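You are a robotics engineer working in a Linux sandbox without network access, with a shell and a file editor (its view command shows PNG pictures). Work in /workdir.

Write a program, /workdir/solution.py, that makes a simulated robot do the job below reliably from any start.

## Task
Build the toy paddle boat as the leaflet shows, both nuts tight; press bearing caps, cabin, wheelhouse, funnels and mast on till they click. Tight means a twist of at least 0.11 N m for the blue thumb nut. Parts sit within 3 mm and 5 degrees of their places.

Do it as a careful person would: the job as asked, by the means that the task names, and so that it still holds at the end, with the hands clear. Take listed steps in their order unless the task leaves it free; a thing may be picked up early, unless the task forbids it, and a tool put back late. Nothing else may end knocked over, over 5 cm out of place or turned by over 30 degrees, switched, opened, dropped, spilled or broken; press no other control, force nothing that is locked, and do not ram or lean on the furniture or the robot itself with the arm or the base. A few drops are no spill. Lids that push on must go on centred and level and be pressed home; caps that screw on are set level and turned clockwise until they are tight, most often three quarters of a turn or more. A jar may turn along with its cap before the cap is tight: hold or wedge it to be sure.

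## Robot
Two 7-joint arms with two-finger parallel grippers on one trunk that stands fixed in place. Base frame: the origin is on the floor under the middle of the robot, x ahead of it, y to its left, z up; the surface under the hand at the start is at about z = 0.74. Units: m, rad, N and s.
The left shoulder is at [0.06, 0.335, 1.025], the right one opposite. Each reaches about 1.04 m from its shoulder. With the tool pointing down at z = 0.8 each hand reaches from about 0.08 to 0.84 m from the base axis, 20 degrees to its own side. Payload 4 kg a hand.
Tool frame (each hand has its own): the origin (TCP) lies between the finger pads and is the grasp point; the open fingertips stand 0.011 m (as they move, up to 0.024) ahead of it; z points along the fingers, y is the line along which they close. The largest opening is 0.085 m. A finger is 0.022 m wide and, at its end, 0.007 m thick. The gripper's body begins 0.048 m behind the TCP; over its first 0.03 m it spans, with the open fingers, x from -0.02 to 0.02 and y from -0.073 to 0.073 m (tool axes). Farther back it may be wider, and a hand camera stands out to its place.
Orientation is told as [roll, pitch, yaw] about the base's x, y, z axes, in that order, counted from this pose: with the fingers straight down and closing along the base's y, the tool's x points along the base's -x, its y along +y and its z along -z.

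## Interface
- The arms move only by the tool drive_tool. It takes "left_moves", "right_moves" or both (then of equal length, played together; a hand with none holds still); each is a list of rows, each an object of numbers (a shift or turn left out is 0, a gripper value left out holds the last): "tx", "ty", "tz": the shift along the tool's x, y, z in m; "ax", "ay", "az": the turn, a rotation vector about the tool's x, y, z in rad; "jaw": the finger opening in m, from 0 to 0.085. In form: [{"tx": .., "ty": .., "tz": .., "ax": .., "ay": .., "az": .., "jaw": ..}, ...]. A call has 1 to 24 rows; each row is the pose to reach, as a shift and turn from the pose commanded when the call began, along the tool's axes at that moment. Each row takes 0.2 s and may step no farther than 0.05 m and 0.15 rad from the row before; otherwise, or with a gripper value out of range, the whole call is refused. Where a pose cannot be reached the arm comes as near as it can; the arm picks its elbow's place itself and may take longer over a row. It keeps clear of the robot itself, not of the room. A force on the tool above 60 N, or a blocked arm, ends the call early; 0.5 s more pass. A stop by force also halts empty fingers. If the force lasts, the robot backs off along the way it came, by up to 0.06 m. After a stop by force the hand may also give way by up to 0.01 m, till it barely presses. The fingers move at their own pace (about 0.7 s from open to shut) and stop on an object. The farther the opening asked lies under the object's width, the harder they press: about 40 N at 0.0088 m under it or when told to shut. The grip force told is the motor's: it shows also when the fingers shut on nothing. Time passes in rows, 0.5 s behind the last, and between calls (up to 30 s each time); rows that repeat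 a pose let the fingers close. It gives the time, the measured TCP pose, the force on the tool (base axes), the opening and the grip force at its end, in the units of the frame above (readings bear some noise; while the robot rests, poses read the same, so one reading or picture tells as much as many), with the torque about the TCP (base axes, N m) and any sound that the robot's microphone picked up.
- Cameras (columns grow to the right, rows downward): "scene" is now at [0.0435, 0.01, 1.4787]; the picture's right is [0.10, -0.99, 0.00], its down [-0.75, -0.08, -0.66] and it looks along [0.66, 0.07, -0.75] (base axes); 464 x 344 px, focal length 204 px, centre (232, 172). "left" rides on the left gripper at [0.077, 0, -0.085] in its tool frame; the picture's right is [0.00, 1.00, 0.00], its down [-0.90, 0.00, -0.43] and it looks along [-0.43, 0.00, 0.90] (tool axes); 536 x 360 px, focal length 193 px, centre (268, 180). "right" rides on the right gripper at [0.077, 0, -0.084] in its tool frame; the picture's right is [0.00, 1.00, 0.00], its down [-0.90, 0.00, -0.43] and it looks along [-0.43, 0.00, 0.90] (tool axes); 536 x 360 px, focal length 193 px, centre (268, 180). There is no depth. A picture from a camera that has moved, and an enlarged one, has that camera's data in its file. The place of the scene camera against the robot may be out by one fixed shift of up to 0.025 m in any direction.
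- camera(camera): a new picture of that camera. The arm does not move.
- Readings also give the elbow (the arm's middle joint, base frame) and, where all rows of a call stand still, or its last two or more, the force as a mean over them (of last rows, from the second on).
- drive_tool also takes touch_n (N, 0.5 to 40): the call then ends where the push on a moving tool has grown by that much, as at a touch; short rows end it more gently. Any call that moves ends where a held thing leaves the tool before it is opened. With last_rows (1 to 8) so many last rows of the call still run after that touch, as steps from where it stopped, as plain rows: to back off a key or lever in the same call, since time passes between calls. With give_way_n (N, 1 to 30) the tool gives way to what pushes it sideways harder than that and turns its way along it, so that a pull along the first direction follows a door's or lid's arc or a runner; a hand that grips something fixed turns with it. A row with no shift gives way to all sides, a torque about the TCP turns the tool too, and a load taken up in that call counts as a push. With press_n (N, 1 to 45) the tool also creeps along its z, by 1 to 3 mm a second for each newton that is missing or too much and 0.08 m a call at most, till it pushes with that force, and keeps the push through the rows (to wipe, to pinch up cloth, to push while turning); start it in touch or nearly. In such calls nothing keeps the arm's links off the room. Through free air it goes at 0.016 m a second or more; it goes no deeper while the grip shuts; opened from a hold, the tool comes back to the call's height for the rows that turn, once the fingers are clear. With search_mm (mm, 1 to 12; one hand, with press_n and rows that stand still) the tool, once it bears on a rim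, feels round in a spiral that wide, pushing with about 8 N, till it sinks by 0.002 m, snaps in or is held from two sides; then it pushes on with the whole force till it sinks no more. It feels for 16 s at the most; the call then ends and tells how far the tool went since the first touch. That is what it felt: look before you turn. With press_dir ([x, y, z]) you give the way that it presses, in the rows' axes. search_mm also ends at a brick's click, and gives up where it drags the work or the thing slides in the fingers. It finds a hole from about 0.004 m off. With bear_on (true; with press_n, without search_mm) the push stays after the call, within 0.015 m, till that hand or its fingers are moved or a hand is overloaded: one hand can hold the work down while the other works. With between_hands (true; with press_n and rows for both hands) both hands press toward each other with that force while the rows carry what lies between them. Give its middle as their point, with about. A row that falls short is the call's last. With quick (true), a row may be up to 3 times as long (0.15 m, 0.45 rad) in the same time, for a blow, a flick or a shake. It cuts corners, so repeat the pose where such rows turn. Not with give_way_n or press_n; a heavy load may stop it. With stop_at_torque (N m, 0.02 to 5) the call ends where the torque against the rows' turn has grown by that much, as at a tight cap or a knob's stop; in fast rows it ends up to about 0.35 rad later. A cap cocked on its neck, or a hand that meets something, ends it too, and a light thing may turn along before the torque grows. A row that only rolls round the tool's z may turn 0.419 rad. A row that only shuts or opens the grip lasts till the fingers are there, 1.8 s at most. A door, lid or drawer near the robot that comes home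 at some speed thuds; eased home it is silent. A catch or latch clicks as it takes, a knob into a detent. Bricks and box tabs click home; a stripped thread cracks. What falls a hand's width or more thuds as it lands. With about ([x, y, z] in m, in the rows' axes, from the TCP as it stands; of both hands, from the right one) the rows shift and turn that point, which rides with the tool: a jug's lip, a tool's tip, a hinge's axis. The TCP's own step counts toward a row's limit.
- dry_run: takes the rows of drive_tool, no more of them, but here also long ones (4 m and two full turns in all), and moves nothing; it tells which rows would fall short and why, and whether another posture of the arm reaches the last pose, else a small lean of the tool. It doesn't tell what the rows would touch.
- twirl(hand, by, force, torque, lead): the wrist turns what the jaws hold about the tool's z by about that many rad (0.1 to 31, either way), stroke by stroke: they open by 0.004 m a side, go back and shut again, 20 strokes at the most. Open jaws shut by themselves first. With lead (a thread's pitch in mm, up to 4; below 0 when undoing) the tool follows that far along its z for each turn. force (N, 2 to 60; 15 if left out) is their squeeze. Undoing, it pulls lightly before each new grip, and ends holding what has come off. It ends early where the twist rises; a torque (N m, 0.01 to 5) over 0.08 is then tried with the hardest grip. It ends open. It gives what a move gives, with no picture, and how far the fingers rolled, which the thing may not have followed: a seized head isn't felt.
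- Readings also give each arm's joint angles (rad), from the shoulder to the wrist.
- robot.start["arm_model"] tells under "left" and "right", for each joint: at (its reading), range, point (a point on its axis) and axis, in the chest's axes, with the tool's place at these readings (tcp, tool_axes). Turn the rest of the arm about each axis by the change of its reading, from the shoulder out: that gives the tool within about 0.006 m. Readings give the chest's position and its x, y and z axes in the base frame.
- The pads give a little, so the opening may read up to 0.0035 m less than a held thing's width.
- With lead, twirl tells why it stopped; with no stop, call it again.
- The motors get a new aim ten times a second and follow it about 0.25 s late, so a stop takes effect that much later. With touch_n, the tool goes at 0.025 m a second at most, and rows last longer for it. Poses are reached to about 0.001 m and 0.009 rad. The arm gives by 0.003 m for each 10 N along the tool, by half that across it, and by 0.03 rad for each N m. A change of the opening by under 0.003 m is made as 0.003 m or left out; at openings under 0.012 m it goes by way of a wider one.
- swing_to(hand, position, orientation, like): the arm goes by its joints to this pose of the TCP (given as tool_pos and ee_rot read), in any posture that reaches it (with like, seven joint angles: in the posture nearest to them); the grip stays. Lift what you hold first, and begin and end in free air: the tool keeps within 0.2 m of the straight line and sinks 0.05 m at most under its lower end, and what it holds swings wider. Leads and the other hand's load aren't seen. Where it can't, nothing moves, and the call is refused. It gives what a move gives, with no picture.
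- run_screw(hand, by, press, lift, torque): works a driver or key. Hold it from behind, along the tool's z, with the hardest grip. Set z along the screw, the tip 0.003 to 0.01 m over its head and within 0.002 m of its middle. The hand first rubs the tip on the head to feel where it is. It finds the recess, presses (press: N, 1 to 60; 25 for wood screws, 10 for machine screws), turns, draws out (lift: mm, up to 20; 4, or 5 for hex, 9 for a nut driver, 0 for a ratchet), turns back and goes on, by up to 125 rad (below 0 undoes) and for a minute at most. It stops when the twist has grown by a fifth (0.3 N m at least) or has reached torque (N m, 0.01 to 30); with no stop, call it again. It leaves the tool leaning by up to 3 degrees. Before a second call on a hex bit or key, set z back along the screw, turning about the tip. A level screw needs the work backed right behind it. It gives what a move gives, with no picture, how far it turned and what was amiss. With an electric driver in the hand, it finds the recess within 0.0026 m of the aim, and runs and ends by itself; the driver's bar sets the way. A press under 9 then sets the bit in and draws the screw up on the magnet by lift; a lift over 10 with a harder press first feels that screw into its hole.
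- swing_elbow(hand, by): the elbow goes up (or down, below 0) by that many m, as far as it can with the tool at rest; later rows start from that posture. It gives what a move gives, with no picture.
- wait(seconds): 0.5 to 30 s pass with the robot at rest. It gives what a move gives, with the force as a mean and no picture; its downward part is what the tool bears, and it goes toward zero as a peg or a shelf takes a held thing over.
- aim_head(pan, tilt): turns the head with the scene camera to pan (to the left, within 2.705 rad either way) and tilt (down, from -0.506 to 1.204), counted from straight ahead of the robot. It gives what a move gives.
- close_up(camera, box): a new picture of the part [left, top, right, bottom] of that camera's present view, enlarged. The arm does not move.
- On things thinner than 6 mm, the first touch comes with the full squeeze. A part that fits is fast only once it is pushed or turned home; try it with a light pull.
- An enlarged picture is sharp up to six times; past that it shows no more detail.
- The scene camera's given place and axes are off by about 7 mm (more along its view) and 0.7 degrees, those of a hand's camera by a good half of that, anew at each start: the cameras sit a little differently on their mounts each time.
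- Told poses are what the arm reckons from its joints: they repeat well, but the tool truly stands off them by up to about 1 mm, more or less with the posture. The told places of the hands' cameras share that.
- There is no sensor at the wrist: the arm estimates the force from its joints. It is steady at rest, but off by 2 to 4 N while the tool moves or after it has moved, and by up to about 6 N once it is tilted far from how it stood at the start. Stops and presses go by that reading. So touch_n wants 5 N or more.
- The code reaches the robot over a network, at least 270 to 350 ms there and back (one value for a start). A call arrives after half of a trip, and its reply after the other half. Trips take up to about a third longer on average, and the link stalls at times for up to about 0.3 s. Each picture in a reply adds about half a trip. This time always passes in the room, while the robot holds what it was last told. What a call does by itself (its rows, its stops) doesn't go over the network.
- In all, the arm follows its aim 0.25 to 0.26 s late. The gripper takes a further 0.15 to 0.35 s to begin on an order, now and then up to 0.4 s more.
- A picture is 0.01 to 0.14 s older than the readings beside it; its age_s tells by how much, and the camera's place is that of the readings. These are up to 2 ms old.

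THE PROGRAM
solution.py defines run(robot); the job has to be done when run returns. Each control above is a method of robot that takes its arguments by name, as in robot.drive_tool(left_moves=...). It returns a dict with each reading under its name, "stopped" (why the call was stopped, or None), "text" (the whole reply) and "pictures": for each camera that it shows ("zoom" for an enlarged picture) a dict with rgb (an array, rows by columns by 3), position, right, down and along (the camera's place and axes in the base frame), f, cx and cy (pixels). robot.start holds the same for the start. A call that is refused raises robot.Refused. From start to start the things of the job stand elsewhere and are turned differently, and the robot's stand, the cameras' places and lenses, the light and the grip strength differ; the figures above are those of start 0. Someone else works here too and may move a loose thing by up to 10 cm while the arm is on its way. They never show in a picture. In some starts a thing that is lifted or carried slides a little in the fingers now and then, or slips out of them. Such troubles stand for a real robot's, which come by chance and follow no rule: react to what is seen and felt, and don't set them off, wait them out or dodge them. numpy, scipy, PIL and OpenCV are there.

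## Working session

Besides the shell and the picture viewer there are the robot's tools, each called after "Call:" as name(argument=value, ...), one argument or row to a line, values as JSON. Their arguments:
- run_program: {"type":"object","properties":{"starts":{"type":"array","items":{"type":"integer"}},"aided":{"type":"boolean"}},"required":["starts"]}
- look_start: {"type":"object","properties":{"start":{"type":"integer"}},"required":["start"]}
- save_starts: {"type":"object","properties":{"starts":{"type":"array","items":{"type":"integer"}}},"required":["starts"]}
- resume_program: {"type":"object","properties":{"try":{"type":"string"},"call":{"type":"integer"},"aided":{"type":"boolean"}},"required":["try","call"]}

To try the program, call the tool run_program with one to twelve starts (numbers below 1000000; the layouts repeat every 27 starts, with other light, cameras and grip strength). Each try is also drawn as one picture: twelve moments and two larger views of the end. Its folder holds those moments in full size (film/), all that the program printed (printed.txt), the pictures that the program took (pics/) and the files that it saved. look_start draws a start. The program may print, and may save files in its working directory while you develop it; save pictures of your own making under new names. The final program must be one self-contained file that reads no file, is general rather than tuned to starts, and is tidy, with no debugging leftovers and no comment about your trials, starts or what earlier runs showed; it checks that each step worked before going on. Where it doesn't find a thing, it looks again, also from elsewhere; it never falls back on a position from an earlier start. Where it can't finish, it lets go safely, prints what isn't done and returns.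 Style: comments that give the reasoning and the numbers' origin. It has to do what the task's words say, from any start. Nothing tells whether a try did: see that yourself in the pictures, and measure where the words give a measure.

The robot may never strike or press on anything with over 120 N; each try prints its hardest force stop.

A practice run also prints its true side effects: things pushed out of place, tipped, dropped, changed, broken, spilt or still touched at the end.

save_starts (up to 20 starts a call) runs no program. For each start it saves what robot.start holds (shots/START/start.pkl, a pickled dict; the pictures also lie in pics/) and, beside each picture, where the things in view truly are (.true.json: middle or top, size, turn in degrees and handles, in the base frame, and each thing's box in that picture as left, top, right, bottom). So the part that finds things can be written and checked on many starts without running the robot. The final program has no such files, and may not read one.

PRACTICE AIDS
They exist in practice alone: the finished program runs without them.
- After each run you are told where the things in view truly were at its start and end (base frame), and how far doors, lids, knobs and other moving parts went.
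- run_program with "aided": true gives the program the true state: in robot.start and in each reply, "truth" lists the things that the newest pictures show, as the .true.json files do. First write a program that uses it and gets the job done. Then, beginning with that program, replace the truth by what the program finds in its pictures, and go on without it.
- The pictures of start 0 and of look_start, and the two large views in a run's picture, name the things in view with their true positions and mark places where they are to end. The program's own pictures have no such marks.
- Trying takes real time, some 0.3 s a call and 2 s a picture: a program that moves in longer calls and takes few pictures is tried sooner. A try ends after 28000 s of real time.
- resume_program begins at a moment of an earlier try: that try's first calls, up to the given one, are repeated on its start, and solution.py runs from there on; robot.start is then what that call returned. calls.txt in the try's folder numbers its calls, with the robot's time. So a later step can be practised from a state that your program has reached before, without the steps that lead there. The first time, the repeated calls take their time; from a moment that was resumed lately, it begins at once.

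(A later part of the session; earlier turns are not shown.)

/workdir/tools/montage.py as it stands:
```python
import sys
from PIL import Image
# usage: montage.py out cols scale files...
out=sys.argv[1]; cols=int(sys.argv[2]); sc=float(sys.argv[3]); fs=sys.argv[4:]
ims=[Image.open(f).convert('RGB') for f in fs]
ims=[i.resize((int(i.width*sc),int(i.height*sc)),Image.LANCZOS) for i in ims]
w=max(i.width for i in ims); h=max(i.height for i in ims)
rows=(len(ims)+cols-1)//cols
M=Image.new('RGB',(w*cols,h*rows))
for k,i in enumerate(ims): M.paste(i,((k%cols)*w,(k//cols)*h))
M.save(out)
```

View /workdir/view/a.png

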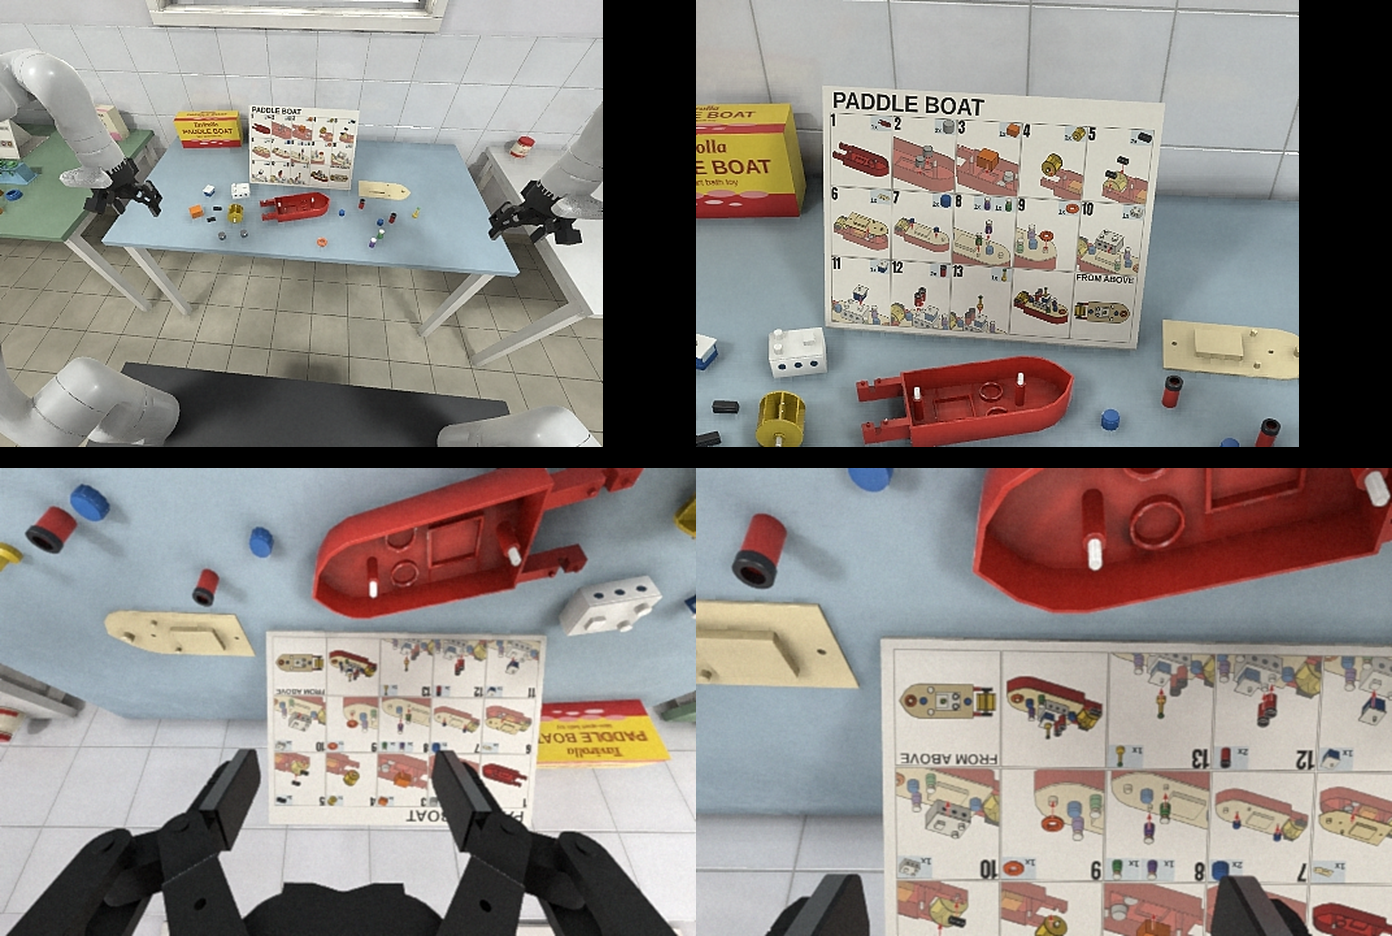

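```bash
cd /workdir; cat > solution.py <<'EOF'
import numpy as np
from PIL import Image
def run(robot):
    r=robot.swing_to(hand="left", position=[0.45,0.45,1.0], orientation=[0,0,0])
    r=robot.swing_to(hand="right", position=[0.78,0.08,1.06], orientation=[0,-1.15,0])
    r=robot.camera(camera="right")
    Image.fromarray(r['pictures']['right']['rgb'][::-1,::-1]).save('leaf_all.png')
    k=0
    for y in (10,110):
      for x in (110,260):
        r=robot.close_up(camera="right", box=[x,y,x+165,y+111])
        Image.fromarray(r['pictures']['zoom']['rgb'][::-1,::-1]).save('leaf_%d.png'%k);k+=1
EOF
```

```text
(no output)
```

Call:
run_program(
  starts=[0],
)

```text
start 0: the program ran to its end; ended at 10 s after 7 calls; force stops 0; side effects: none; picture: runs/004_start0/film.png
truly, at the start (base frame, m): red boat hull middle [0.728, 0.087, 0.767], turned -74.0 degrees; steel ballast weight middle [0.59, 0.256, 0.75], turned -108.0 degrees; steel ballast weight middle [0.573, 0.33, 0.75], turned -107.0 degrees; orange float block middle [0.675, 0.457, 0.754], turned -58.0 degrees; yellow paddle wheel middle [0.668, 0.304, 0.766], turned -80.0 degrees; cream deck middle [0.87, -0.263, 0.747], turned -92.0 degrees; green sailor middle [0.626, -0.22, 0.758], turned -110.0 degrees; purple sailor middle [0.586, -0.188, 0.758], turned -70.0 degrees; orange life ring middle [0.582, -0.018, 0.745], turned -80.0 degrees; black bearing cap middle [0.649, 0.393, 0.746], turned -65.0 degrees; black bearing cap middle [0.704, 0.387, 0.746], turned -87.0 degrees; blue thumb nut middle [0.723, -0.087, 0.749], turned -63.0 degrees; blue thumb nut middle [0.689, -0.226, 0.749], turned -72.0 degrees; white cabin middle [0.798, 0.317, 0.761], turned -76.0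 degrees; blue wheelhouse middle [0.789, 0.444, 0.757], turned -106.0 degrees; red funnel middle [0.767, -0.162, 0.759], turned -72.0 degrees
truly, at the end (base frame, m): red boat hull middle [0.728, 0.087, 0.767], turned -74.0 degrees; steel ballast weight middle [0.59, 0.256, 0.75], turned -108.0 degrees; steel ballast weight middle [0.573, 0.33, 0.75], turned -107.0 degrees; orange float block middle [0.675, 0.457, 0.754], turned -58.0 degrees; yellow paddle wheel middle [0.668, 0.304, 0.766], turned -80.0 degrees; cream deck middle [0.87, -0.263, 0.747], turned -92.0 degrees; green sailor middle [0.626, -0.22, 0.758], turned -110.0 degrees; purple sailor middle [0.586, -0.188, 0.758], turned -70.0 degrees; orange life ring middle [0.582, -0.018, 0.745], turned -80.0 degrees; black bearing cap middle [0.649, 0.393, 0.746], turned -65.0 degrees; black bearing cap middle [0.704, 0.387, 0.746], turned -87.0 degrees; blue thumb nut middle [0.723, -0.087, 0.749], turned -63.0 degrees; blue thumb nut middle [0.689, -0.226, 0.749], turned -72.0 degrees; white cabin middle [0.798, 0.317, 0.761], turned -76.0 degrees; blue wheelhouse middle [0.789, 0.444, 0.757], turned -106.0 degrees; red funnel middle [0.767, -0.162, 0.759], turned -72.0 degrees
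```

```bash
cd /workdir; ls . runs/004_start0 ; python3 tools/montage.py view/a.png 2 1.3 runs/004_start0/leaf_all.png runs/004_start0/leaf_[0-3].png
```

```text
.:
pics
runs
shots
solution.py
start0
tools
view

runs/004_start0:
calls.txt
film
film.png
leaf_0.png
leaf_1.png
leaf_2.png
leaf_3.png
leaf_all.png
pics
printed.txt
solution.py
```

View /workdir/view/a.png

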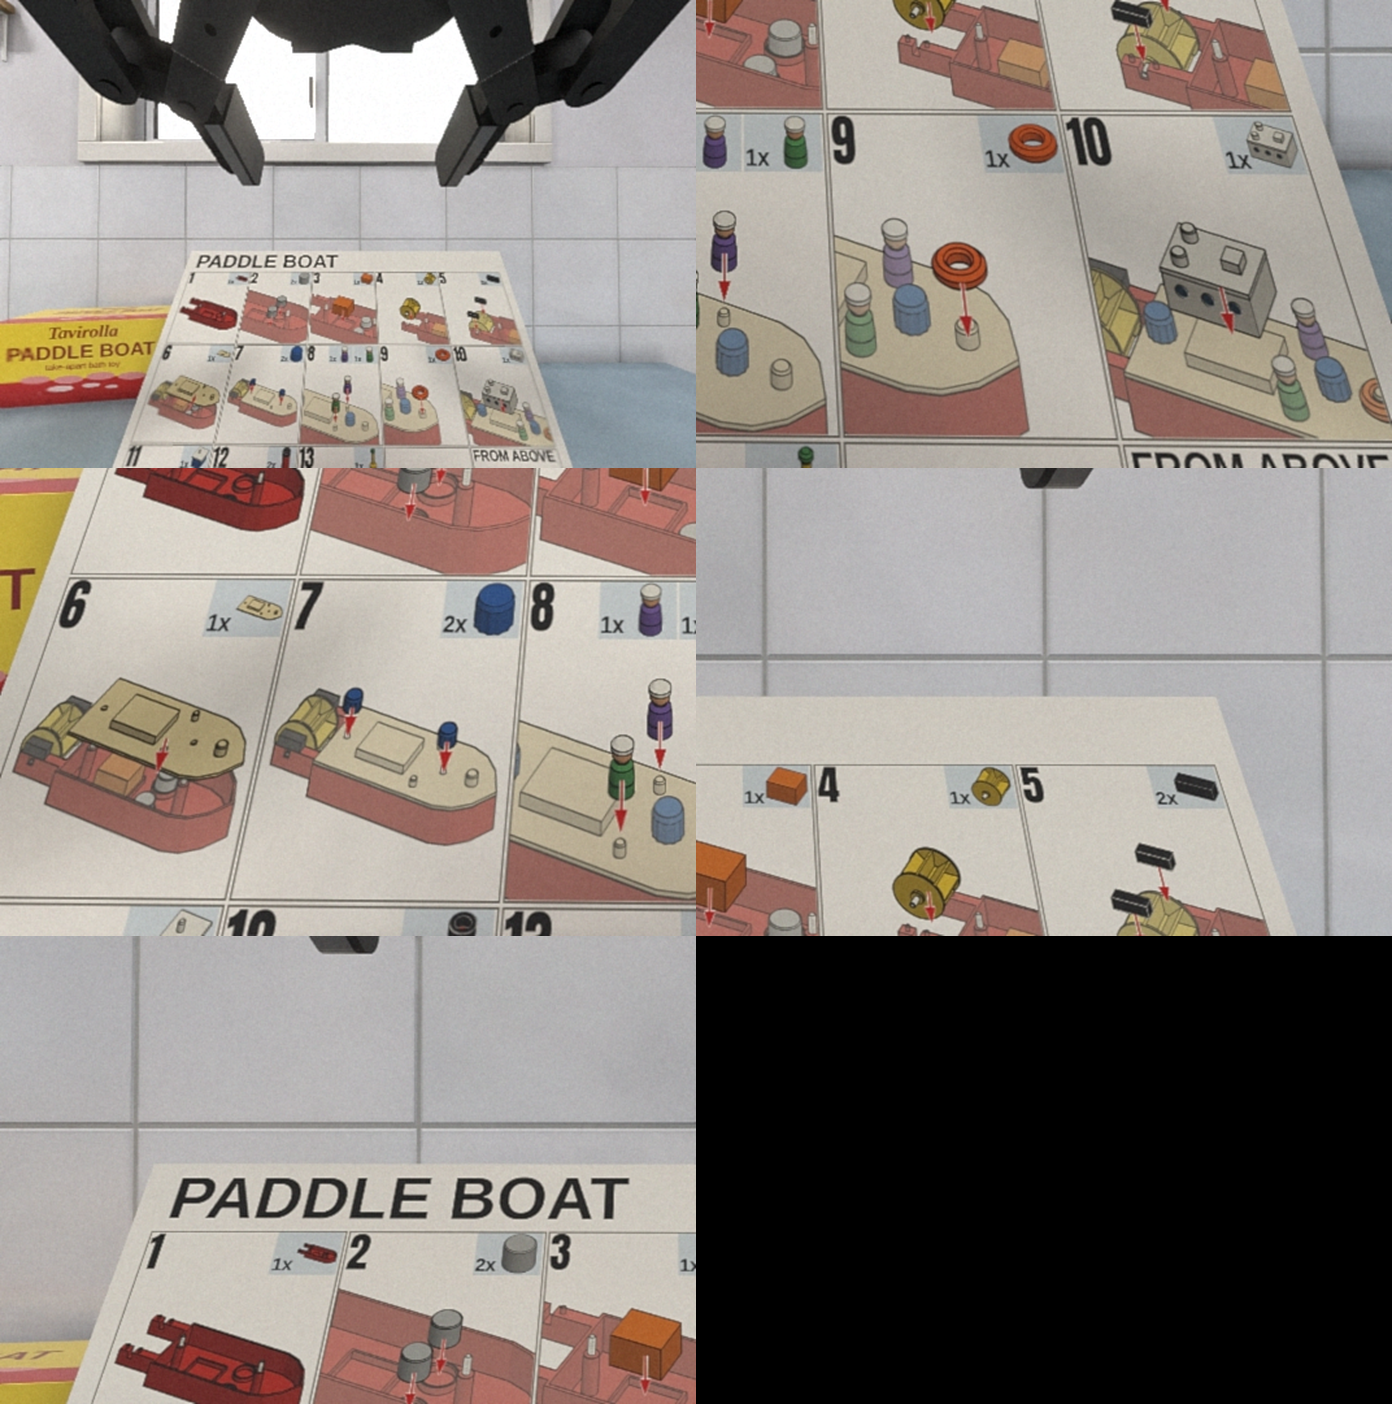

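```bash
cd /workdir; python3 tools/montage.py view/a.png 2 1.5 runs/003_start[0-3]/pics/006_zoom.png
```

```text
(no output)
```

View /workdir/view/a.png

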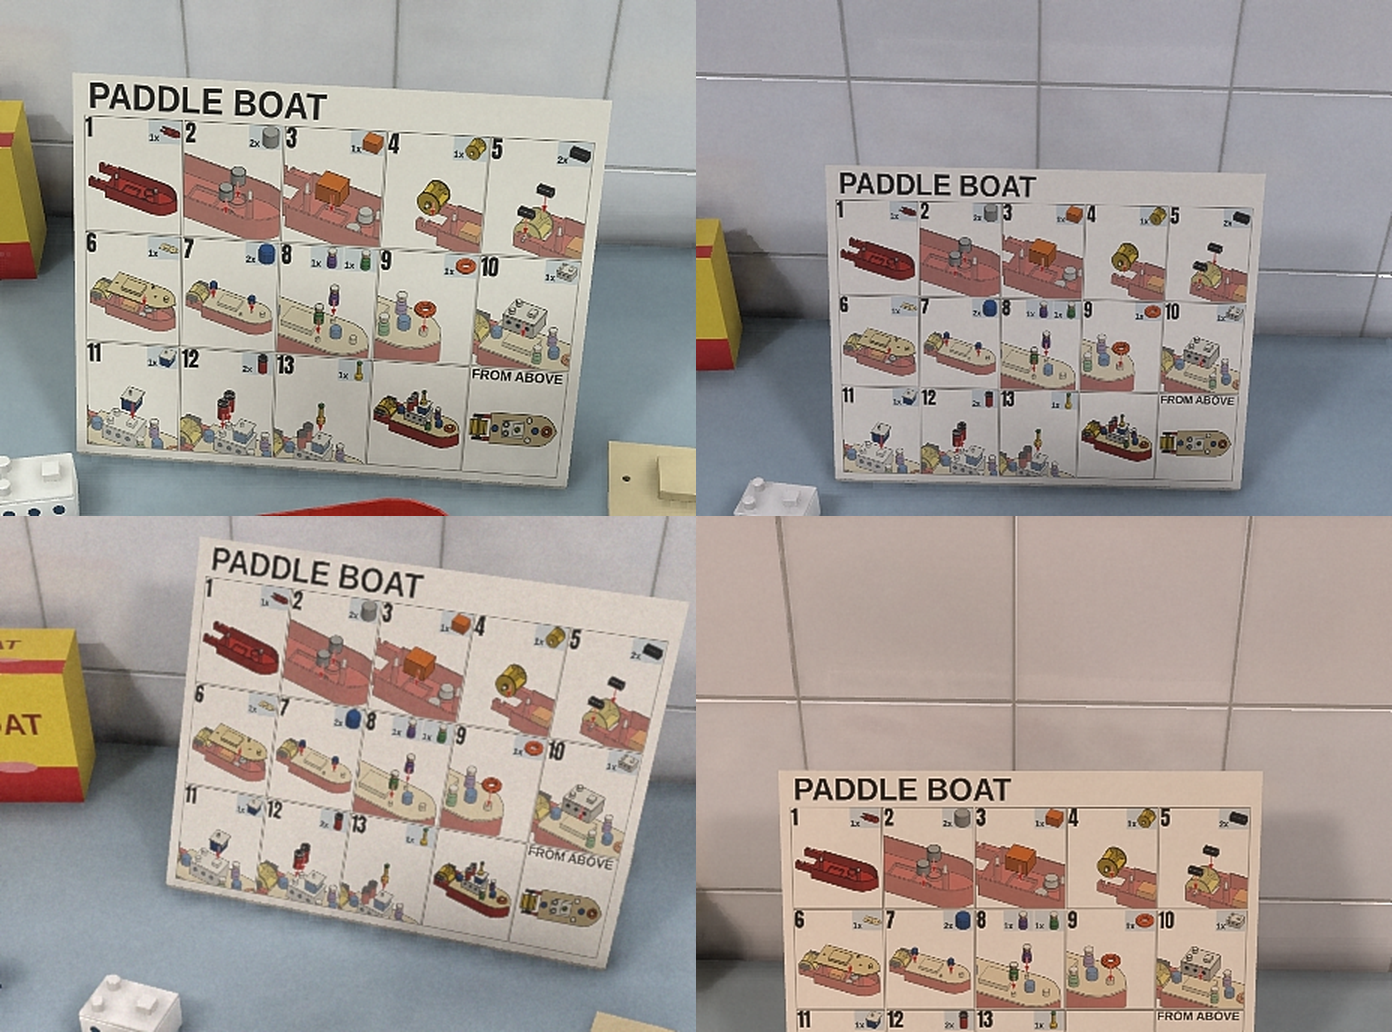

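```bash
cd /workdir; python3 - <<'EOF'
import json,glob,collections,pickle
import numpy as np
D=collections.defaultdict(list)
for s in range(20):
    seen={}
    for f in glob.glob(f'shots/{s}/pics/*.true.json'):
        for t in json.load(open(f))['things']:
            seen[(t['name'],tuple(t['centre']))]=t
    for t in seen.values(): D[t['name']].append((t['centre']+[t['yaw'],t['tilt']],t['size']))
    st=pickle.load(open(f'shots/{s}/start.pkl','rb'))
    p=st['pictures']
    print(s,len(seen),st['left_tool_pos'],st['right_tool_pos'],st['head pan, tilt'],np.round(p['scene']['position'],3),p['scene']['f'],p['left']['f'],p['right']['f'], p['left']['rgb'].shape)
for k,v in D.items():
    a=np.array([x[0] for x in v]); print(k,len(v),a.min(0),a.max(0),set(tuple(x[1]) for x in v))
print(st.keys()); print(p['left'].keys())
EOF
python3 tools/montage.py view/a.png 4 0.8 shots/{4,5,6,7,8,9,10,11,12,13,14,15}/pics/000_scene.png
```

```text
0 16 [0.5175, 0.1674, 0.9873] [0.5173, -0.1672, 1.0255] [0.099, 0.85] [0.044 0.01  1.479] 203.5 193.4 193.4 (360, 536, 3)
1 16 [0.4969, 0.2195, 0.9956] [0.4872, -0.2416, 1.0107] [0.058, 0.843] [0.044 0.006 1.479] 173.7 193.4 193.4 (360, 536, 3)
2 16 [0.5083, 0.1924, 1.0339] [0.426, -0.1729, 1.0661] [0.129, 0.862] [0.042 0.013 1.478] 193.6 193.4 193.4 (360, 536, 3)
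3 16 [0.4173, 0.1927, 1.0752] [0.5037, -0.206, 0.998] [0.019, 0.707] [0.054 0.002 1.494] 208.3 193.4 193.4 (360, 536, 3)
4 16 [0.4362, 0.1442, 1.0839] [0.4861, -0.2432, 1.0685] [0.026, 0.993] [0.032 0.002 1.465] 224.5 193.4 193.4 (360, 536, 3)
5 16 [0.5076, 0.1929, 1.0059] [0.4668, -0.2769, 1.0575] [0.206, 0.897] [0.038 0.02  1.474] 188.1 193.4 193.4 (360, 536, 3)
6 16 [0.521, 0.1548, 1.0164] [0.4725, -0.267, 1.0678] [0.04, 0.833] [0.045 0.004 1.48 ] 222.9 193.4 193.4 (360, 536, 3)
7 16 [0.4906, 0.2336, 1.0699] [0.4899, -0.2359, 1.0236] [0.005, 0.96] [3.500e-02 1.000e-03 1.468e+00] 232.4 193.4 193.4 (360, 536, 3)
8 16 [0.4894, 0.2363, 1.0284] [0.505, -0.2007, 1.0284] [0.003, 0.857] [0.044 0.    1.478] 209.2 193.4 193.4 (360, 536, 3)
9 16 [0.4212, 0.186, 1.071] [0.4897, -0.2364, 1.0191] [0.059, 0.866] [0.043 0.006 1.477] 178.5 193.4 193.4 (360, 536, 3)
10 16 [0.4257, 0.1742, 1.0654] [0.437, -0.1436, 1.0603] [0.072, 0.801] [0.047 0.007 1.484] 210.3 193.4 193.4 (360, 536, 3)
11 16 [0.4228, 0.1815, 1.0919] [0.4974, -0.2183, 0.9844] [0.164, 0.766] [0.049 0.017 1.488] 184.5 193.4 193.4 (360, 536, 3)
12 16 [0.4895, 0.2361, 1.0678] [0.5115, -0.1827, 1.0441] [0.066, 0.85] [0.044 0.007 1.479] 195.2 193.4 193.4 (360, 536, 3)
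13 16 [0.5026, 0.2068, 0.9971] [0.4186, -0.1912, 1.0922] [0.086, 0.852] [0.044 0.009 1.479] 185.7 193.4 193.4 (360, 536, 3)
14 16 [0.5098, 0.1885, 0.9997] [0.5375, -0.3235, 0.996] [0.073, 0.831] [0.045 0.007 1.481] 188.9 193.4 193.4 (360, 536, 3)
15 16 [0.5186, 0.1622, 1.0371] [0.417, -0.1937, 1.0872] [0.201, 0.827] [0.044 0.02  1.481] 185.4 193.4 193.4 (360, 536, 3)
16 16 [0.4276, 0.1688, 1.0891] [0.5255, -0.2464, 0.9999] [0.012, 0.84] [4.50e-02 1.00e-03 1.48e+00] 177.3 193.4 193.4 (360, 536, 3)
17 16 [0.5001, 0.2129, 1.0181] [0.4256, -0.1746, 1.0899] [0.171, 0.787] [0.047 0.018 1.485] 215.9 193.4 193.4 (360, 536, 3)
18 16 [0.3183, 0.5631, 1.083] [0.4273, -0.1689, 1.0747] [0.068, 0.864] [0.043 0.007 1.477] 192.1 193.4 193.4 (360, 536, 3)
19 16 [0.4275, 0.1688, 1.0829] [0.474, -0.2664, 1.0743] [0.059, 0.836] [0.045 0.006 1.48 ] 195.9 193.4 193.4 (360, 536, 3)
red boat hull 20 [ 6.69e-01  4.20e-02  7.67e-01 -1.18e+02  0.00e+00] [  0.746   0.088   0.767 -61.      0.   ] {(0.264, 0.096, 0.054)}
steel ballast weight 40 [   0.558    0.145    0.75  -124.       0.   ] [  0.726   0.353   0.75  -57.      0.   ] {(0.024, 0.024, 0.02)}
orange float block 20 [   0.573    0.316    0.754 -109.       0.   ] [  0.707   0.466   0.754 -45.      0.   ] {(0.042, 0.036, 0.028)}
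yellow paddle wheel 20 [   0.661    0.248    0.766 -124.      11.   ] [  0.77    0.314   0.766 -57.     11.   ] {(0.054, 0.08, 0.054)}
cream deck 20 [   0.78    -0.288    0.747 -121.       0.   ] [  0.885  -0.184   0.747 -56.      0.   ] {(0.209, 0.096, 0.015)}
green sailor 20 [   0.553   -0.24     0.758 -127.       0.   ] [  0.735  -0.066   0.758 -50.      0.   ] {(0.018, 0.018, 0.036)}
purple sailor 20 [   0.55    -0.282    0.758 -125.       0.   ] [  0.739  -0.134   0.758 -55.      0.   ] {(0.018, 0.018, 0.036)}
orange life ring 20 [   0.564   -0.162    0.745 -126.       0.   ] [ 6.80e-01 -1.80e-02  7.45e-01 -5.70e+01  0.00e+00] {(0.033, 0.033, 0.01)}
black bearing cap 37 [   0.578    0.263    0.746 -120.       0.   ] [  0.855   0.434   0.746 -55.      0.   ] {(0.03, 0.012, 0.012)}
blue thumb nut 39 [   0.568   -0.235    0.749 -128.       0.   ] [ 8.21e-01 -7.00e-03  7.49e-01 -5.70e+01  0.00e+00] {(0.021, 0.021, 0.018)}
white cabin 20 [   0.794    0.185    0.761 -108.       0.   ] [  0.882   0.33    0.761 -44.      0.   ] {(0.068, 0.052, 0.043)}
blue wheelhouse 19 [   0.699    0.305    0.757 -144.       0.   ] [  0.918   0.463   0.757 -72.      0.   ] {(0.032, 0.038, 0.035)}
red funnel 24 [   0.645   -0.343    0.759 -128.       0.   ] [  0.767  -0.162   0.759 -53.      0.   ] {(0.02, 0.02, 0.038)}
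yellow mast 1 [   0.568   -0.305    0.763 -103.       0.   ] [   0.568   -0.305    0.763 -103.       0.   ] {(0.018, 0.018, 0.047)}
dict_keys(['stopped', 'text', 'time_s', 'left_tool_pos', 'left_ee_rot', 'left_contact_force', 'left_torque', 'left_width', 'left_grasp_force', 'left_joint angles', 'left_elbow', 'right_tool_pos', 'right_ee_rot', 'right_contact_force', 'right_torque', 'right_width', 'right_grasp_force', 'right_joint angles', 'right_elbow', 'chest position', 'chest axes', 'head pan, tilt', 'pictures', 'arm_model'])
dict_keys(['position', 'right', 'down', 'along', 'f', 'cx', 'cy', 'age_s', 'rgb'])
```

View /workdir/view/a.png

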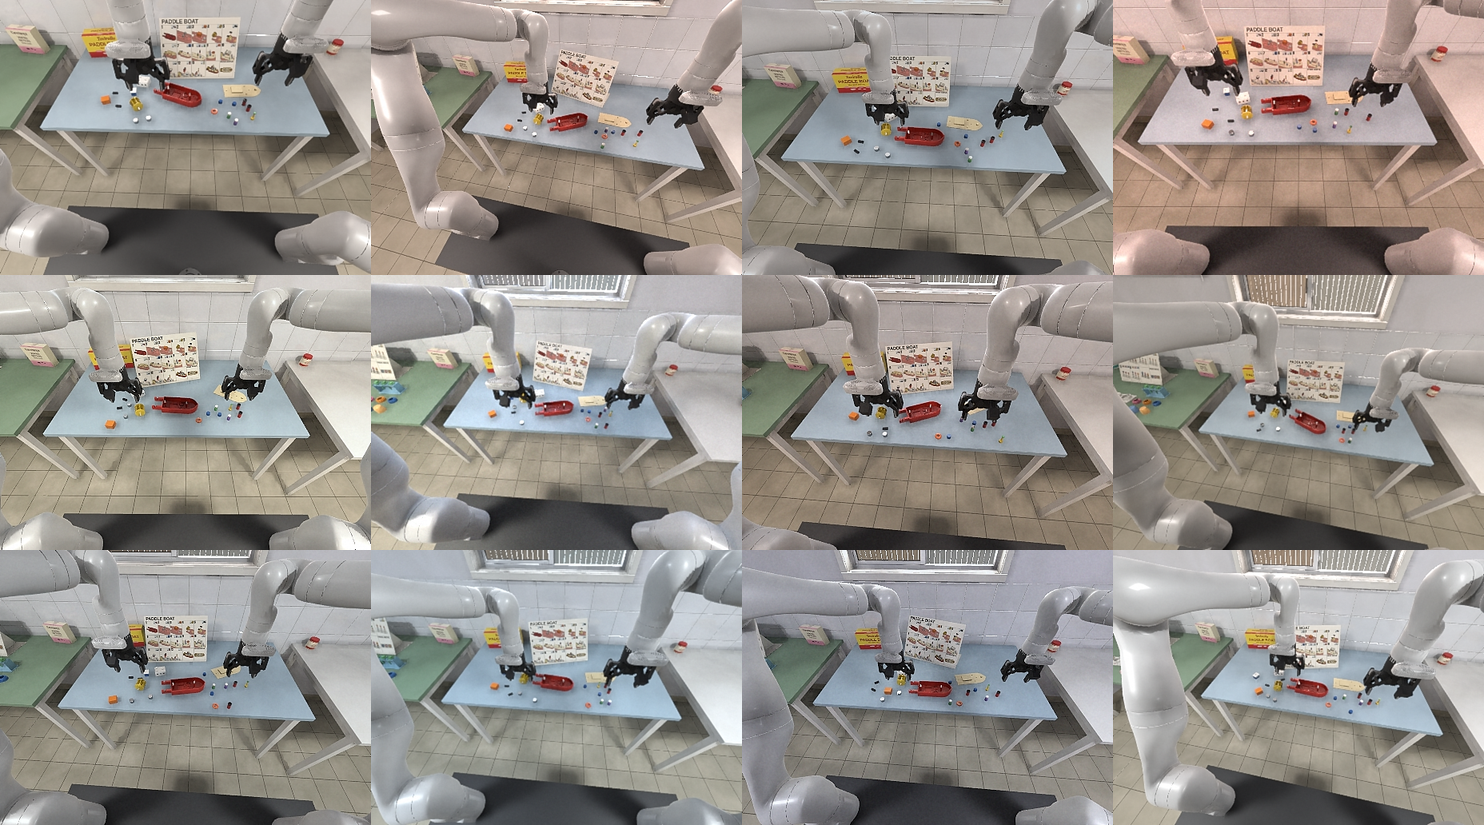

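```bash
cd /workdir; python3 - <<'EOF'
import pickle, numpy as np, cv2
from scipy.spatial.transform import Rotation as Rot
np.set_printoptions(precision=4,suppress=True,linewidth=200)
R0=np.diag([-1.,1,-1])
ims=[]
for s in range(10):
    st=pickle.load(open(f'shots/{s}/start.pkl','rb'))
    for h in('left','right'):
        p=st['pictures'][h]
        R=Rot.from_euler('xyz',st[h+'_ee_rot']).as_matrix()@R0
        t=R.T@(np.array(p['position'])-st[h+'_tool_pos'])
        print(s,h,t*1000,R.T@p['right'],R.T@p['along'])
        if s<6: ims.append(p['rgb'][200:360,130:406])
M=np.vstack([np.hstack(ims[i:i+4]) for i in range(0,12,4)])
cv2.imwrite('view/a.png',cv2.resize(M[:,:,::-1],None,fx=1.3,fy=1.3))
EOF
```

```text
0 left [ 77.6509  -1.0663 -83.1314] [ 0.0007  1.     -0.0011] [-0.4318  0.0012  0.9019]
0 right [ 77.6   0.4 -84.9] [0.0008 1.     0.0004] [-0.4315  0.      0.9021]
1 left [ 77.8325   0.656  -83.2558] [0.0001 1.     0.0003] [-0.4285 -0.0003  0.9036]
1 right [ 76.7304   0.6    -84.8536] [ 0.0011  1.     -0.0006] [-0.4296  0.0011  0.903 ]
2 left [ 77.0375  -1.5456 -82.9542] [-0.001   1.     -0.0002] [-0.4281 -0.0003  0.9038]
2 right [ 77.9     -0.23   -85.0006] [-0.0005  1.      0.0001] [-0.4295 -0.0003  0.9031]
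3 left [ 76.7668   0.9    -83.3466] [-0.0002  1.     -0.0011] [-0.431   0.0008  0.9024]
3 right [ 76.4306   0.1    -84.753 ] [-0.0014  1.      0.0001] [-0.4298 -0.0008  0.9029]
4 left [ 77.2032   1.5456 -82.7   ] [ 0.0009  1.     -0.0023] [-0.4303  0.0025  0.9027]
4 right [ 76.3701   0.5167 -84.5466] [-0.0002  1.     -0.0019] [-0.4321  0.0016  0.9018]
5 left [ 77.9   0.9 -82.8] [0.0002 1.     0.0008] [-0.4296 -0.0007  0.903 ]
5 right [ 76.8689   0.8534 -85.1464] [-0.0004  1.     -0.0002] [-0.4303  0.      0.9027]
6 left [ 77.6018  -0.8448 -82.9   ] [-0.001   1.      0.0004] [-0.4303 -0.0008  0.9027]
6 right [ 77.399    0.4096 -85.4   ] [-0.0023  1.     -0.0002] [-0.4301 -0.0008  0.9028]
7 left [ 76.8  -1.3 -83.1] [ 0.0016  1.     -0.0005] [-0.428   0.0011  0.9038]
7 right [ 77.63    -0.2    -85.0554] [ 0.001   1.     -0.0007] [-0.4276  0.0011  0.904 ]
8 left [ 77.0984   0.8542 -83.2   ] [-0.0017  1.      0.0004] [-0.4295 -0.0011  0.9031]
8 right [ 76.1   0.2 -84.7] [0.0002 1.     0.0006] [-0.4294 -0.0004  0.9031]
9 left [ 76.0338   0.7    -83.1522] [-0.      1.     -0.0016] [-0.4326  0.0014  0.9016]
9 right [ 76.1296  -0.3052 -84.9524] [ 0.0003  1.     -0.0026] [-0.4316  0.0023  0.902 ]
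```

View /workdir/view/a.png

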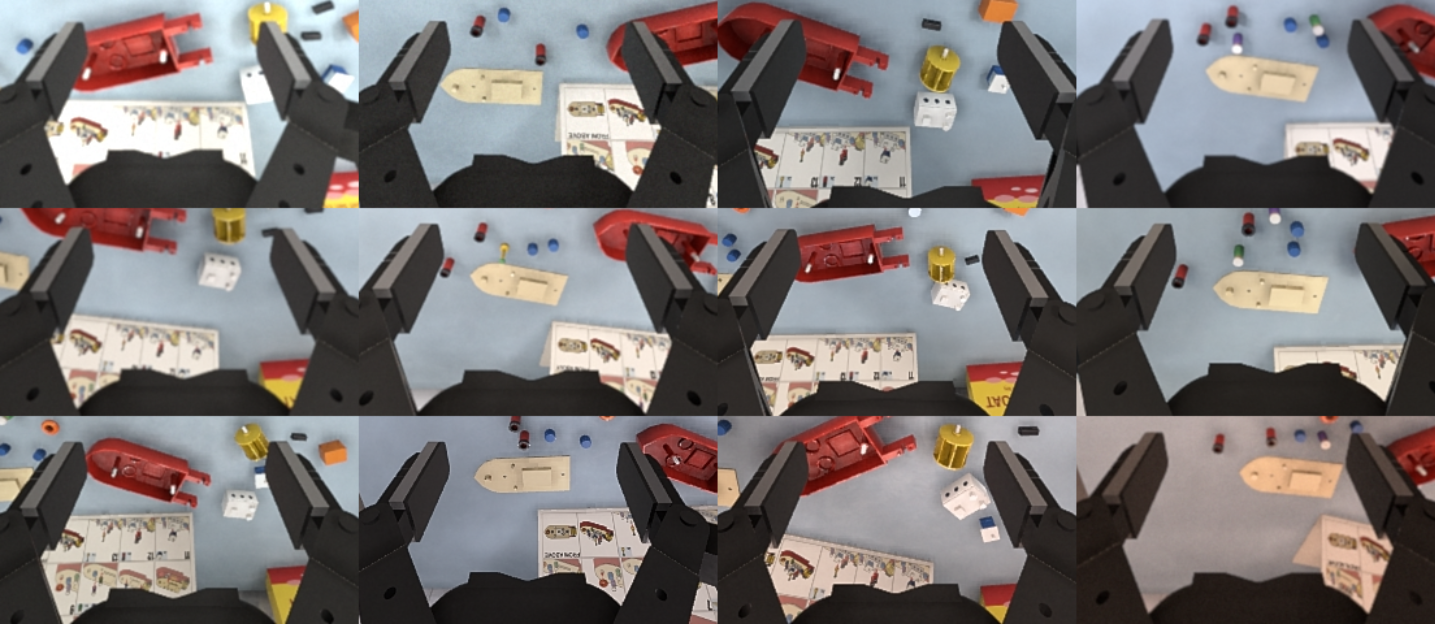

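```bash
mkdir -p /workdir/dev; cd /workdir; cat > dev/lib0.py <<'EOF'
import numpy as np, pickle, cv2
from scipy.spatial.transform import Rotation as Rot
np.set_printoptions(precision=4,suppress=True,linewidth=200)
R0=np.diag([-1.,1,-1])
def Rz(a): return Rot.from_rotvec([0,0,a]).as_matrix()
def rv(v): return Rot.from_rotvec(v).as_matrix()
def logR(R): return Rot.from_matrix(R).as_rotvec()
def tool_R(yaw,tilt=0.):
    """camera on the side 'yaw' (direction of tool x); tilt>0 points the fingers to the camera's side"""
    return Rz(yaw)@rv([0,-tilt,0])@np.diag([1.,-1,-1])
LOG=[]
def log(*a):
    with open('log.txt','a') as f: print(*a,file=f)
class Hand:
    def __init__(s,robot,name):
        s.robot=robot;s.name=name;s.read(robot.start);s.cp=s.p.copy();s.cR=s.R.copy()
    def read(s,r):
        n=s.name;s.r=r
        s.p=np.array(r[n+'_tool_pos']);s.R=Rot.from_euler('xyz',r[n+'_ee_rot']).as_matrix()@R0
        s.F=np.array(r[n+'_contact_force']);s.T=np.array(r[n+'_torque']);s.w=r[n+'_width'];s.g=r[n+'_grasp_force'];s.q=np.array(r[n+'_joint angles'])
        return r
    def row(s,p,R,jaw=None):
        t=s.cR.T@(p-s.cp);a=logR(s.cR.T@R)
        d=dict(zip(('tx','ty','tz','ax','ay','az'),map(float,(*t,*a))))
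        if jaw is not None:d['jaw']=float(jaw)
        return d
    def go(s,p=None,R=None,jaw=None,step=0.045,astep=0.14,hold=0,**kw):
        p=s.cp if p is None else np.array(p,float);R=s.cR if R is None else R
        p0,Rs=s.cp.copy(),s.cR.copy();a=logR(Rs.T@R)
        n=max(1,int(np.ceil(max(np.linalg.norm(p-p0)/step,np.linalg.norm(a)/astep))))
        P=[(p0+(p-p0)*k/n,Rs@rv(a*k/n)) for k in range(1,n+1)]+[(p,R)]*hold
        for i in range(0,len(P),20):
            ch=P[i:i+20]
            r=s.read(s.robot.drive_tool(**{s.name+'_moves':[s.row(*c,jaw) for c in ch]},**kw))
            s.cp,s.cR=ch[-1]
            if r['stopped'] or 'press_n' in kw:
                s.cp,s.cR=s.p.copy(),s.R.copy();break
        extra=[l for l in r['text'].split('\n') if not l.startswith(('left_','right_','chest','head','time_s'))]
        log(s.name,'go t=%.1f'%r['time_s'],p,'err',np.round((s.p-p)*1e3,1),np.round(logR(s.R@R.T)*1e3,0),'F',s.F,'T',s.T,'w',s.w,s.g,'q',s.q,r['stopped'],extra)
        return r
    def swing(s,p,R,like=None):
        kw={} if like is None else dict(like=[float(x) for x in like])
        r=s.read(s.robot.swing_to(hand=s.name,position=[float(x) for x in p],orientation=[float(x) for x in Rot.from_matrix(R@R0.T).as_euler('xyz')],**kw))
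        s.cp,s.cR=np.array(p,float),R
        log(s.name,'swing t=%.1f'%r['time_s'],p,'err',np.round((s.p-p)*1e3,1),'q',s.q,r['stopped'])
        return r
    def shot(s,tag,at=None,zoom=1.):
        if at is None:
            r=s.read(s.robot.camera(camera=s.name));P=r['pictures'][s.name]
        else:
            c=s.R.T@(np.array(at)-s.p)-[.077,0,-.084]
            z=c@[-.43,0,.903];u=268+193.4*c[1]/z;v=180+193.4*(c@[-.903,0,-.43])/z
            w,h=268/zoom,180/zoom;u=np.clip(u,w,536-w);v=np.clip(v,h,360-h)
            r=s.robot.close_up(camera=s.name,box=[int(round(x)) for x in(u-w,v-h,u+w,v+h)]);P=r['pictures']['zoom']
        d=dict(P);d.update(tag=tag,hand=s.name,p=s.p,R=s.R,w=s.w,q=s.q,truth=r.get('truth'),keys=list(r))
        LOG.append(d);return d
    def aim(s,at,dist,yaw,tilt,above=0.18):
        """camera 'dist' from 'at', which shows 'above' rad over the picture's middle (clear of the fingers)"""
        R=tool_R(yaw,tilt);a=0.444-above
        d=np.array([-np.sin(a),0,np.cos(a)])
        return np.array(at)-R@(d*dist+[.077,0,-.084]),R
def dump(): pickle.dump(LOG,open('shots.pkl','wb'))
EOF
cat > tools/mk0.sh <<'EOF'
#!/bin/bash
cat /workdir/dev/lib0.py $1 > /workdir/solution.py
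EOF
chmod +x tools/mk0.sh
cat > dev/e1.py <<'EOF'
def run(robot):
    L,Rr=Hand(robot,'left'),Hand(robot,'right')
    try:
        Rr.swing([0.45,-0.4,1.0],tool_R(0,0),like=[-0.5,0.6,-0.8,1.4,0.4,1.4,0])
        L.swing([0.6,0.2,0.98],tool_R(0,0),like=[0,0.6,-0.7,1.4,0.4,1.3,0])
        L.shot('wide')
        hull=np.array([0.728,0.087,0.76]);hy=np.radians(-74);ax=np.array([np.cos(hy),np.sin(hy),0])
        for yaw,tilt,dist in((0,0.26,0.26),(0.9,0.1,0.24),(-0.9,0.26,0.24),(-1.8,0.,0.24)):
            p,R=L.aim(hull,dist,yaw,tilt)
            if yaw==0:
                L.go(p,R,hold=2)
            else:
                R=rv([0,-0.25,0])@tool_R(yaw,0.0)
                p=hull-R@(np.array([-np.sin(.264),0,np.cos(.264)])*dist+[.077,0,-.084])
                L.go(p,R,hold=2)
            L.shot('wide')
            L.shot('hull',hull,2.2)
            for k in(-0.1,-0.03,0.06): L.shot('hull%g'%k,hull+ax*k,5)
    finally: dump()
EOF
tools/mk0.sh dev/e1.py
```

```text
(no output)
```

Call:
run_program(
  starts=[0],
  aided=true,
)

```text
start 0: the program crashed; ended at 18 s after 3 calls; force stops 0; side effects: none; picture: runs/005_start0/film.png
truly, at the start (base frame, m): red boat hull middle [0.728, 0.087, 0.767], turned -74.0 degrees; steel ballast weight middle [0.59, 0.256, 0.75], turned -108.0 degrees; steel ballast weight middle [0.573, 0.33, 0.75], turned -107.0 degrees; orange float block middle [0.675, 0.457, 0.754], turned -58.0 degrees; yellow paddle wheel middle [0.668, 0.304, 0.766], turned -80.0 degrees; cream deck middle [0.87, -0.263, 0.747], turned -92.0 degrees; green sailor middle [0.626, -0.22, 0.758], turned -110.0 degrees; purple sailor middle [0.586, -0.188, 0.758], turned -70.0 degrees; orange life ring middle [0.582, -0.018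, 0.745], turned -80.0 degrees; black bearing cap middle [0.649, 0.393, 0.746], turned -65.0 degrees; black bearing cap middle [0.704, 0.387, 0.746], turned -87.0 degrees; blue thumb nut middle [0.723, -0.087, 0.749], turned -63.0 degrees; blue thumb nut middle [0.689, -0.226, 0.749], turned -72.0 degrees; white cabin middle [0.798, 0.317, 0.761], turned -76.0 degrees; blue wheelhouse middle [0.789, 0.444, 0.757], turned -106.0 degrees; red funnel middle [0.767, -0.162, 0.759], turned -72.0 degrees
truly, at the end (base frame, m): red boat hull middle [0.728, 0.087, 0.767], turned -74.0 degrees; steel ballast weight middle [0.59, 0.256, 0.75], turned -108.0 degrees; steel ballast weight middle [0.573, 0.33, 0.75], turned -107.0 degrees; orange float block middle [0.675, 0.457, 0.754], turned -58.0 degrees; yellow paddle wheel middle [0.668, 0.304, 0.766], turned -80.0 degrees; cream deck middle [0.87, -0.263, 0.747], turned -92.0 degrees; green sailor middle [0.626, -0.22, 0.758], turned -110.0 degrees; purple sailor middle [0.586, -0.188, 0.758], turned -70.0 degrees; orange life ring middle [0.582, -0.018, 0.745], turned -80.0 degrees; black bearing cap middle [0.649, 0.393, 0.746], turned -65.0 degrees; black bearing cap middle [0.704, 0.387, 0.746], turned -87.0 degrees; blue thumb nut middle [0.723, -0.087, 0.749], turned -63.0 degrees; white cabin middle [0.798, 0.317, 0.761], turned -76.0 degrees; blue wheelhouse middle [0.789, 0.444, 0.757], turned -106.0 degrees; red funnel middle [0.767, -0.162, 0.759], turned -72.0 degrees; red funnel middle [0.704, -0.27, 0.759], turned -58.0 degrees
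Traceback (most recent call last):
  File "solution.py", line 68, in run
    L.shot('wide')
    ~~~~~~^^^^^^^^
  File "solution.py", line 49, in shot
    r=s.read(s.robot.camera(camera=s.name));P=r['pictures'][s.name]
  File "solution.py", line 19, in read
    s.p=np.array(r[n+'_tool_pos']);s.R=Rot.from_euler('xyz',r[n+'_ee_rot']).as_matrix()@R0
                 ~^^^^^^^^^^^^^^^
KeyError: 'left_tool_pos'
```

```bash
cd /workdir; sed -i "s/r=s.read(s.robot.camera(camera=s.name));P/r=s.robot.camera(camera=s.name);P/" dev/lib0.py; tools/mk0.sh dev/e1.py; cat runs/005_start0/log.txt
```

```text
right swing t=8.0 [0.45, -0.4, 1.0] err [-0.1  0.1 -0.2] q [-0.618  0.312 -0.578  1.698  0.182  1.189 -0.007] None
left swing t=17.3 [0.6, 0.2, 0.98] err [-0.2  0.1 -0.4] q [ 0.024  0.674 -0.412  1.162  0.255  1.354 -0.41 ] None
```

Call:
run_program(
  starts=[0],
  aided=true,
)

```text
start 0: the program ran to its end; ended at 38 s after 27 calls; force stops 0; side effects: none; picture: runs/006_start0/film.png
truly, at the start (base frame, m): red boat hull middle [0.728, 0.087, 0.767], turned -74.0 degrees; steel ballast weight middle [0.59, 0.256, 0.75], turned -108.0 degrees; steel ballast weight middle [0.573, 0.33, 0.75], turned -107.0 degrees; orange float block middle [0.675, 0.457, 0.754], turned -58.0 degrees; yellow paddle wheel middle [0.668, 0.304, 0.766], turned -80.0 degrees; cream deck middle [0.87, -0.263, 0.747], turned -92.0 degrees; green sailor middle [0.626, -0.22, 0.758], turned -110.0 degrees; purple sailor middle [0.586, -0.188, 0.758], turned -70.0 degrees; orange life ring middle [0.582, -0.018, 0.745], turned -80.0 degrees; black bearing cap middle [0.649, 0.393, 0.746], turned -65.0 degrees; black bearing cap middle [0.704, 0.387, 0.746],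 turned -87.0 degrees; blue thumb nut middle [0.723, -0.087, 0.749], turned -63.0 degrees; blue thumb nut middle [0.689, -0.226, 0.749], turned -72.0 degrees; white cabin middle [0.798, 0.317, 0.761], turned -76.0 degrees; blue wheelhouse middle [0.789, 0.444, 0.757], turned -106.0 degrees; red funnel middle [0.767, -0.162, 0.759], turned -72.0 degrees
truly, at the end (base frame, m): red boat hull middle [0.728, 0.087, 0.767], turned -74.0 degrees; steel ballast weight middle [0.59, 0.256, 0.75], turned -108.0 degrees; steel ballast weight middle [0.573, 0.33, 0.75], turned -107.0 degrees; orange float block middle [0.675, 0.457, 0.754], turned -58.0 degrees; yellow paddle wheel middle [0.668, 0.304, 0.766], turned -80.0 degrees; cream deck middle [0.87, -0.263, 0.747], turned -92.0 degrees; green sailor middle [0.626, -0.22, 0.758], turned -110.0 degrees; purple sailor middle [0.586, -0.188, 0.758], turned -70.0 degrees; orange life ring middle [0.582, -0.018, 0.745], turned -80.0 degrees; black bearing cap middle [0.649, 0.393, 0.746], turned -65.0 degrees; black bearing cap middle [0.704, 0.387, 0.746], turned -87.0 degrees; white cabin middle [0.798, 0.317, 0.761], turned -76.0 degrees; blue wheelhouse middle [0.789, 0.444, 0.757], turned -106.0 degrees; red funnel middle [0.767, -0.162, 0.759], turned -72.0 degrees; red funnel middle [0.704, -0.27, 0.759], turned -58.0 degrees; boat leaflet middle [0.957, 0.085, 0.873], turned -91.0 degrees
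```

```bash
cd /workdir; cat runs/006_start0/log.txt; cat > tools/shots.py <<'EOF'
import sys,pickle,numpy as np,cv2
# usage: shots.py run cols scale idx...   (pictures are shown turned by 180 degrees)
S=pickle.load(open(f'/workdir/runs/{sys.argv[1]}/shots.pkl','rb'))
cols=int(sys.argv[2]);sc=float(sys.argv[3])
idx=[]
for a in sys.argv[4:]:
    if ':' in a: i,j=a.split(':');idx+=list(range(int(i),min(int(j),len(S))))
    else: idx.append(int(a))
ims=[]
for i in idx:
    im=np.zeros((360,536,3),np.uint8);x=S[i]['rgb'][:360,:536];im[:x.shape[0],:x.shape[1]]=x
    im=cv2.resize(im,None,fx=sc,fy=sc,interpolation=cv2.INTER_CUBIC if sc>1 else cv2.INTER_AREA)
    cv2.putText(im,f"{i} {S[i]['tag']}",(4,16),0,0.55,(255,255,0),1);ims.append(im)
while len(ims)%cols: ims.append(ims[0]*0)
cv2.imwrite('/workdir/view/a.png',np.vstack([np.hstack(ims[i:i+cols]) for i in range(0,len(ims),cols)])[:,:,::-1])
print(len(S))
EOF
python3 tools/shots.py 006_start0 3 0.95 0:12
```

```text
right swing t=8.0 [0.45, -0.4, 1.0] err [-0.1  0.1 -0.2] q [-0.618  0.312 -0.578  1.698  0.182  1.189 -0.007] None
left swing t=17.3 [0.6, 0.2, 0.98] err [-0.2  0.1 -0.4] q [ 0.024  0.674 -0.412  1.162  0.255  1.354 -0.41 ] None
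left go t=19.7 [0.6762 0.087  0.919 ] err [0.4 0.  0.3] [-2.  3.  1.] F [0.8 1.1 1.4] T [-0.25  0.14 -0.06] w 0.0851 0.0 q [ 0.274  0.801 -0.312  1.133  0.394  1.03  -0.641] None ["left joints allow a turn about the tool's z of: [4.014, -3.142]"]
left go t=24.5 [0.6828 0.0757 0.9009] err [ 0.3 -0.   0.3] [-0. -2.  1.] F [ 1.   0.3 -0.1] T [-0.02  0.09 -0.06] w 0.0851 0.1 q [ 0.38   0.827 -0.113  1.105  0.229  0.995 -1.454] None ["left joints allow a turn about the tool's z of: [4.887, -2.094]"]
left go t=30.5 [0.6828 0.0983 0.9009] err [-0.2  0.5  0. ] [ 1.  1. -0.] F [-0.7  0.6 -0.1] T [-0.18 -0.26  0.15] w 0.0851 0.2 q [ 0.162  0.86  -0.513  1.141  0.579  1.044  0.173] None ["left joints allow a turn about the tool's z of: [3.142, -4.014]"]
left go t=35.3 [0.6946 0.101  0.9039] err [-0.1  0.6  0.1] [ 1. -0. -2.] F [0.8 0.2 1.2] T [-0.04  0.17 -0.09] w 0.0851 0.0 q [ 0.089  0.925 -0.703  1.082  0.747  1.129  1.018] None ["left joints allow a turn about the tool's z of: [2.094, -4.887]"]
21
```

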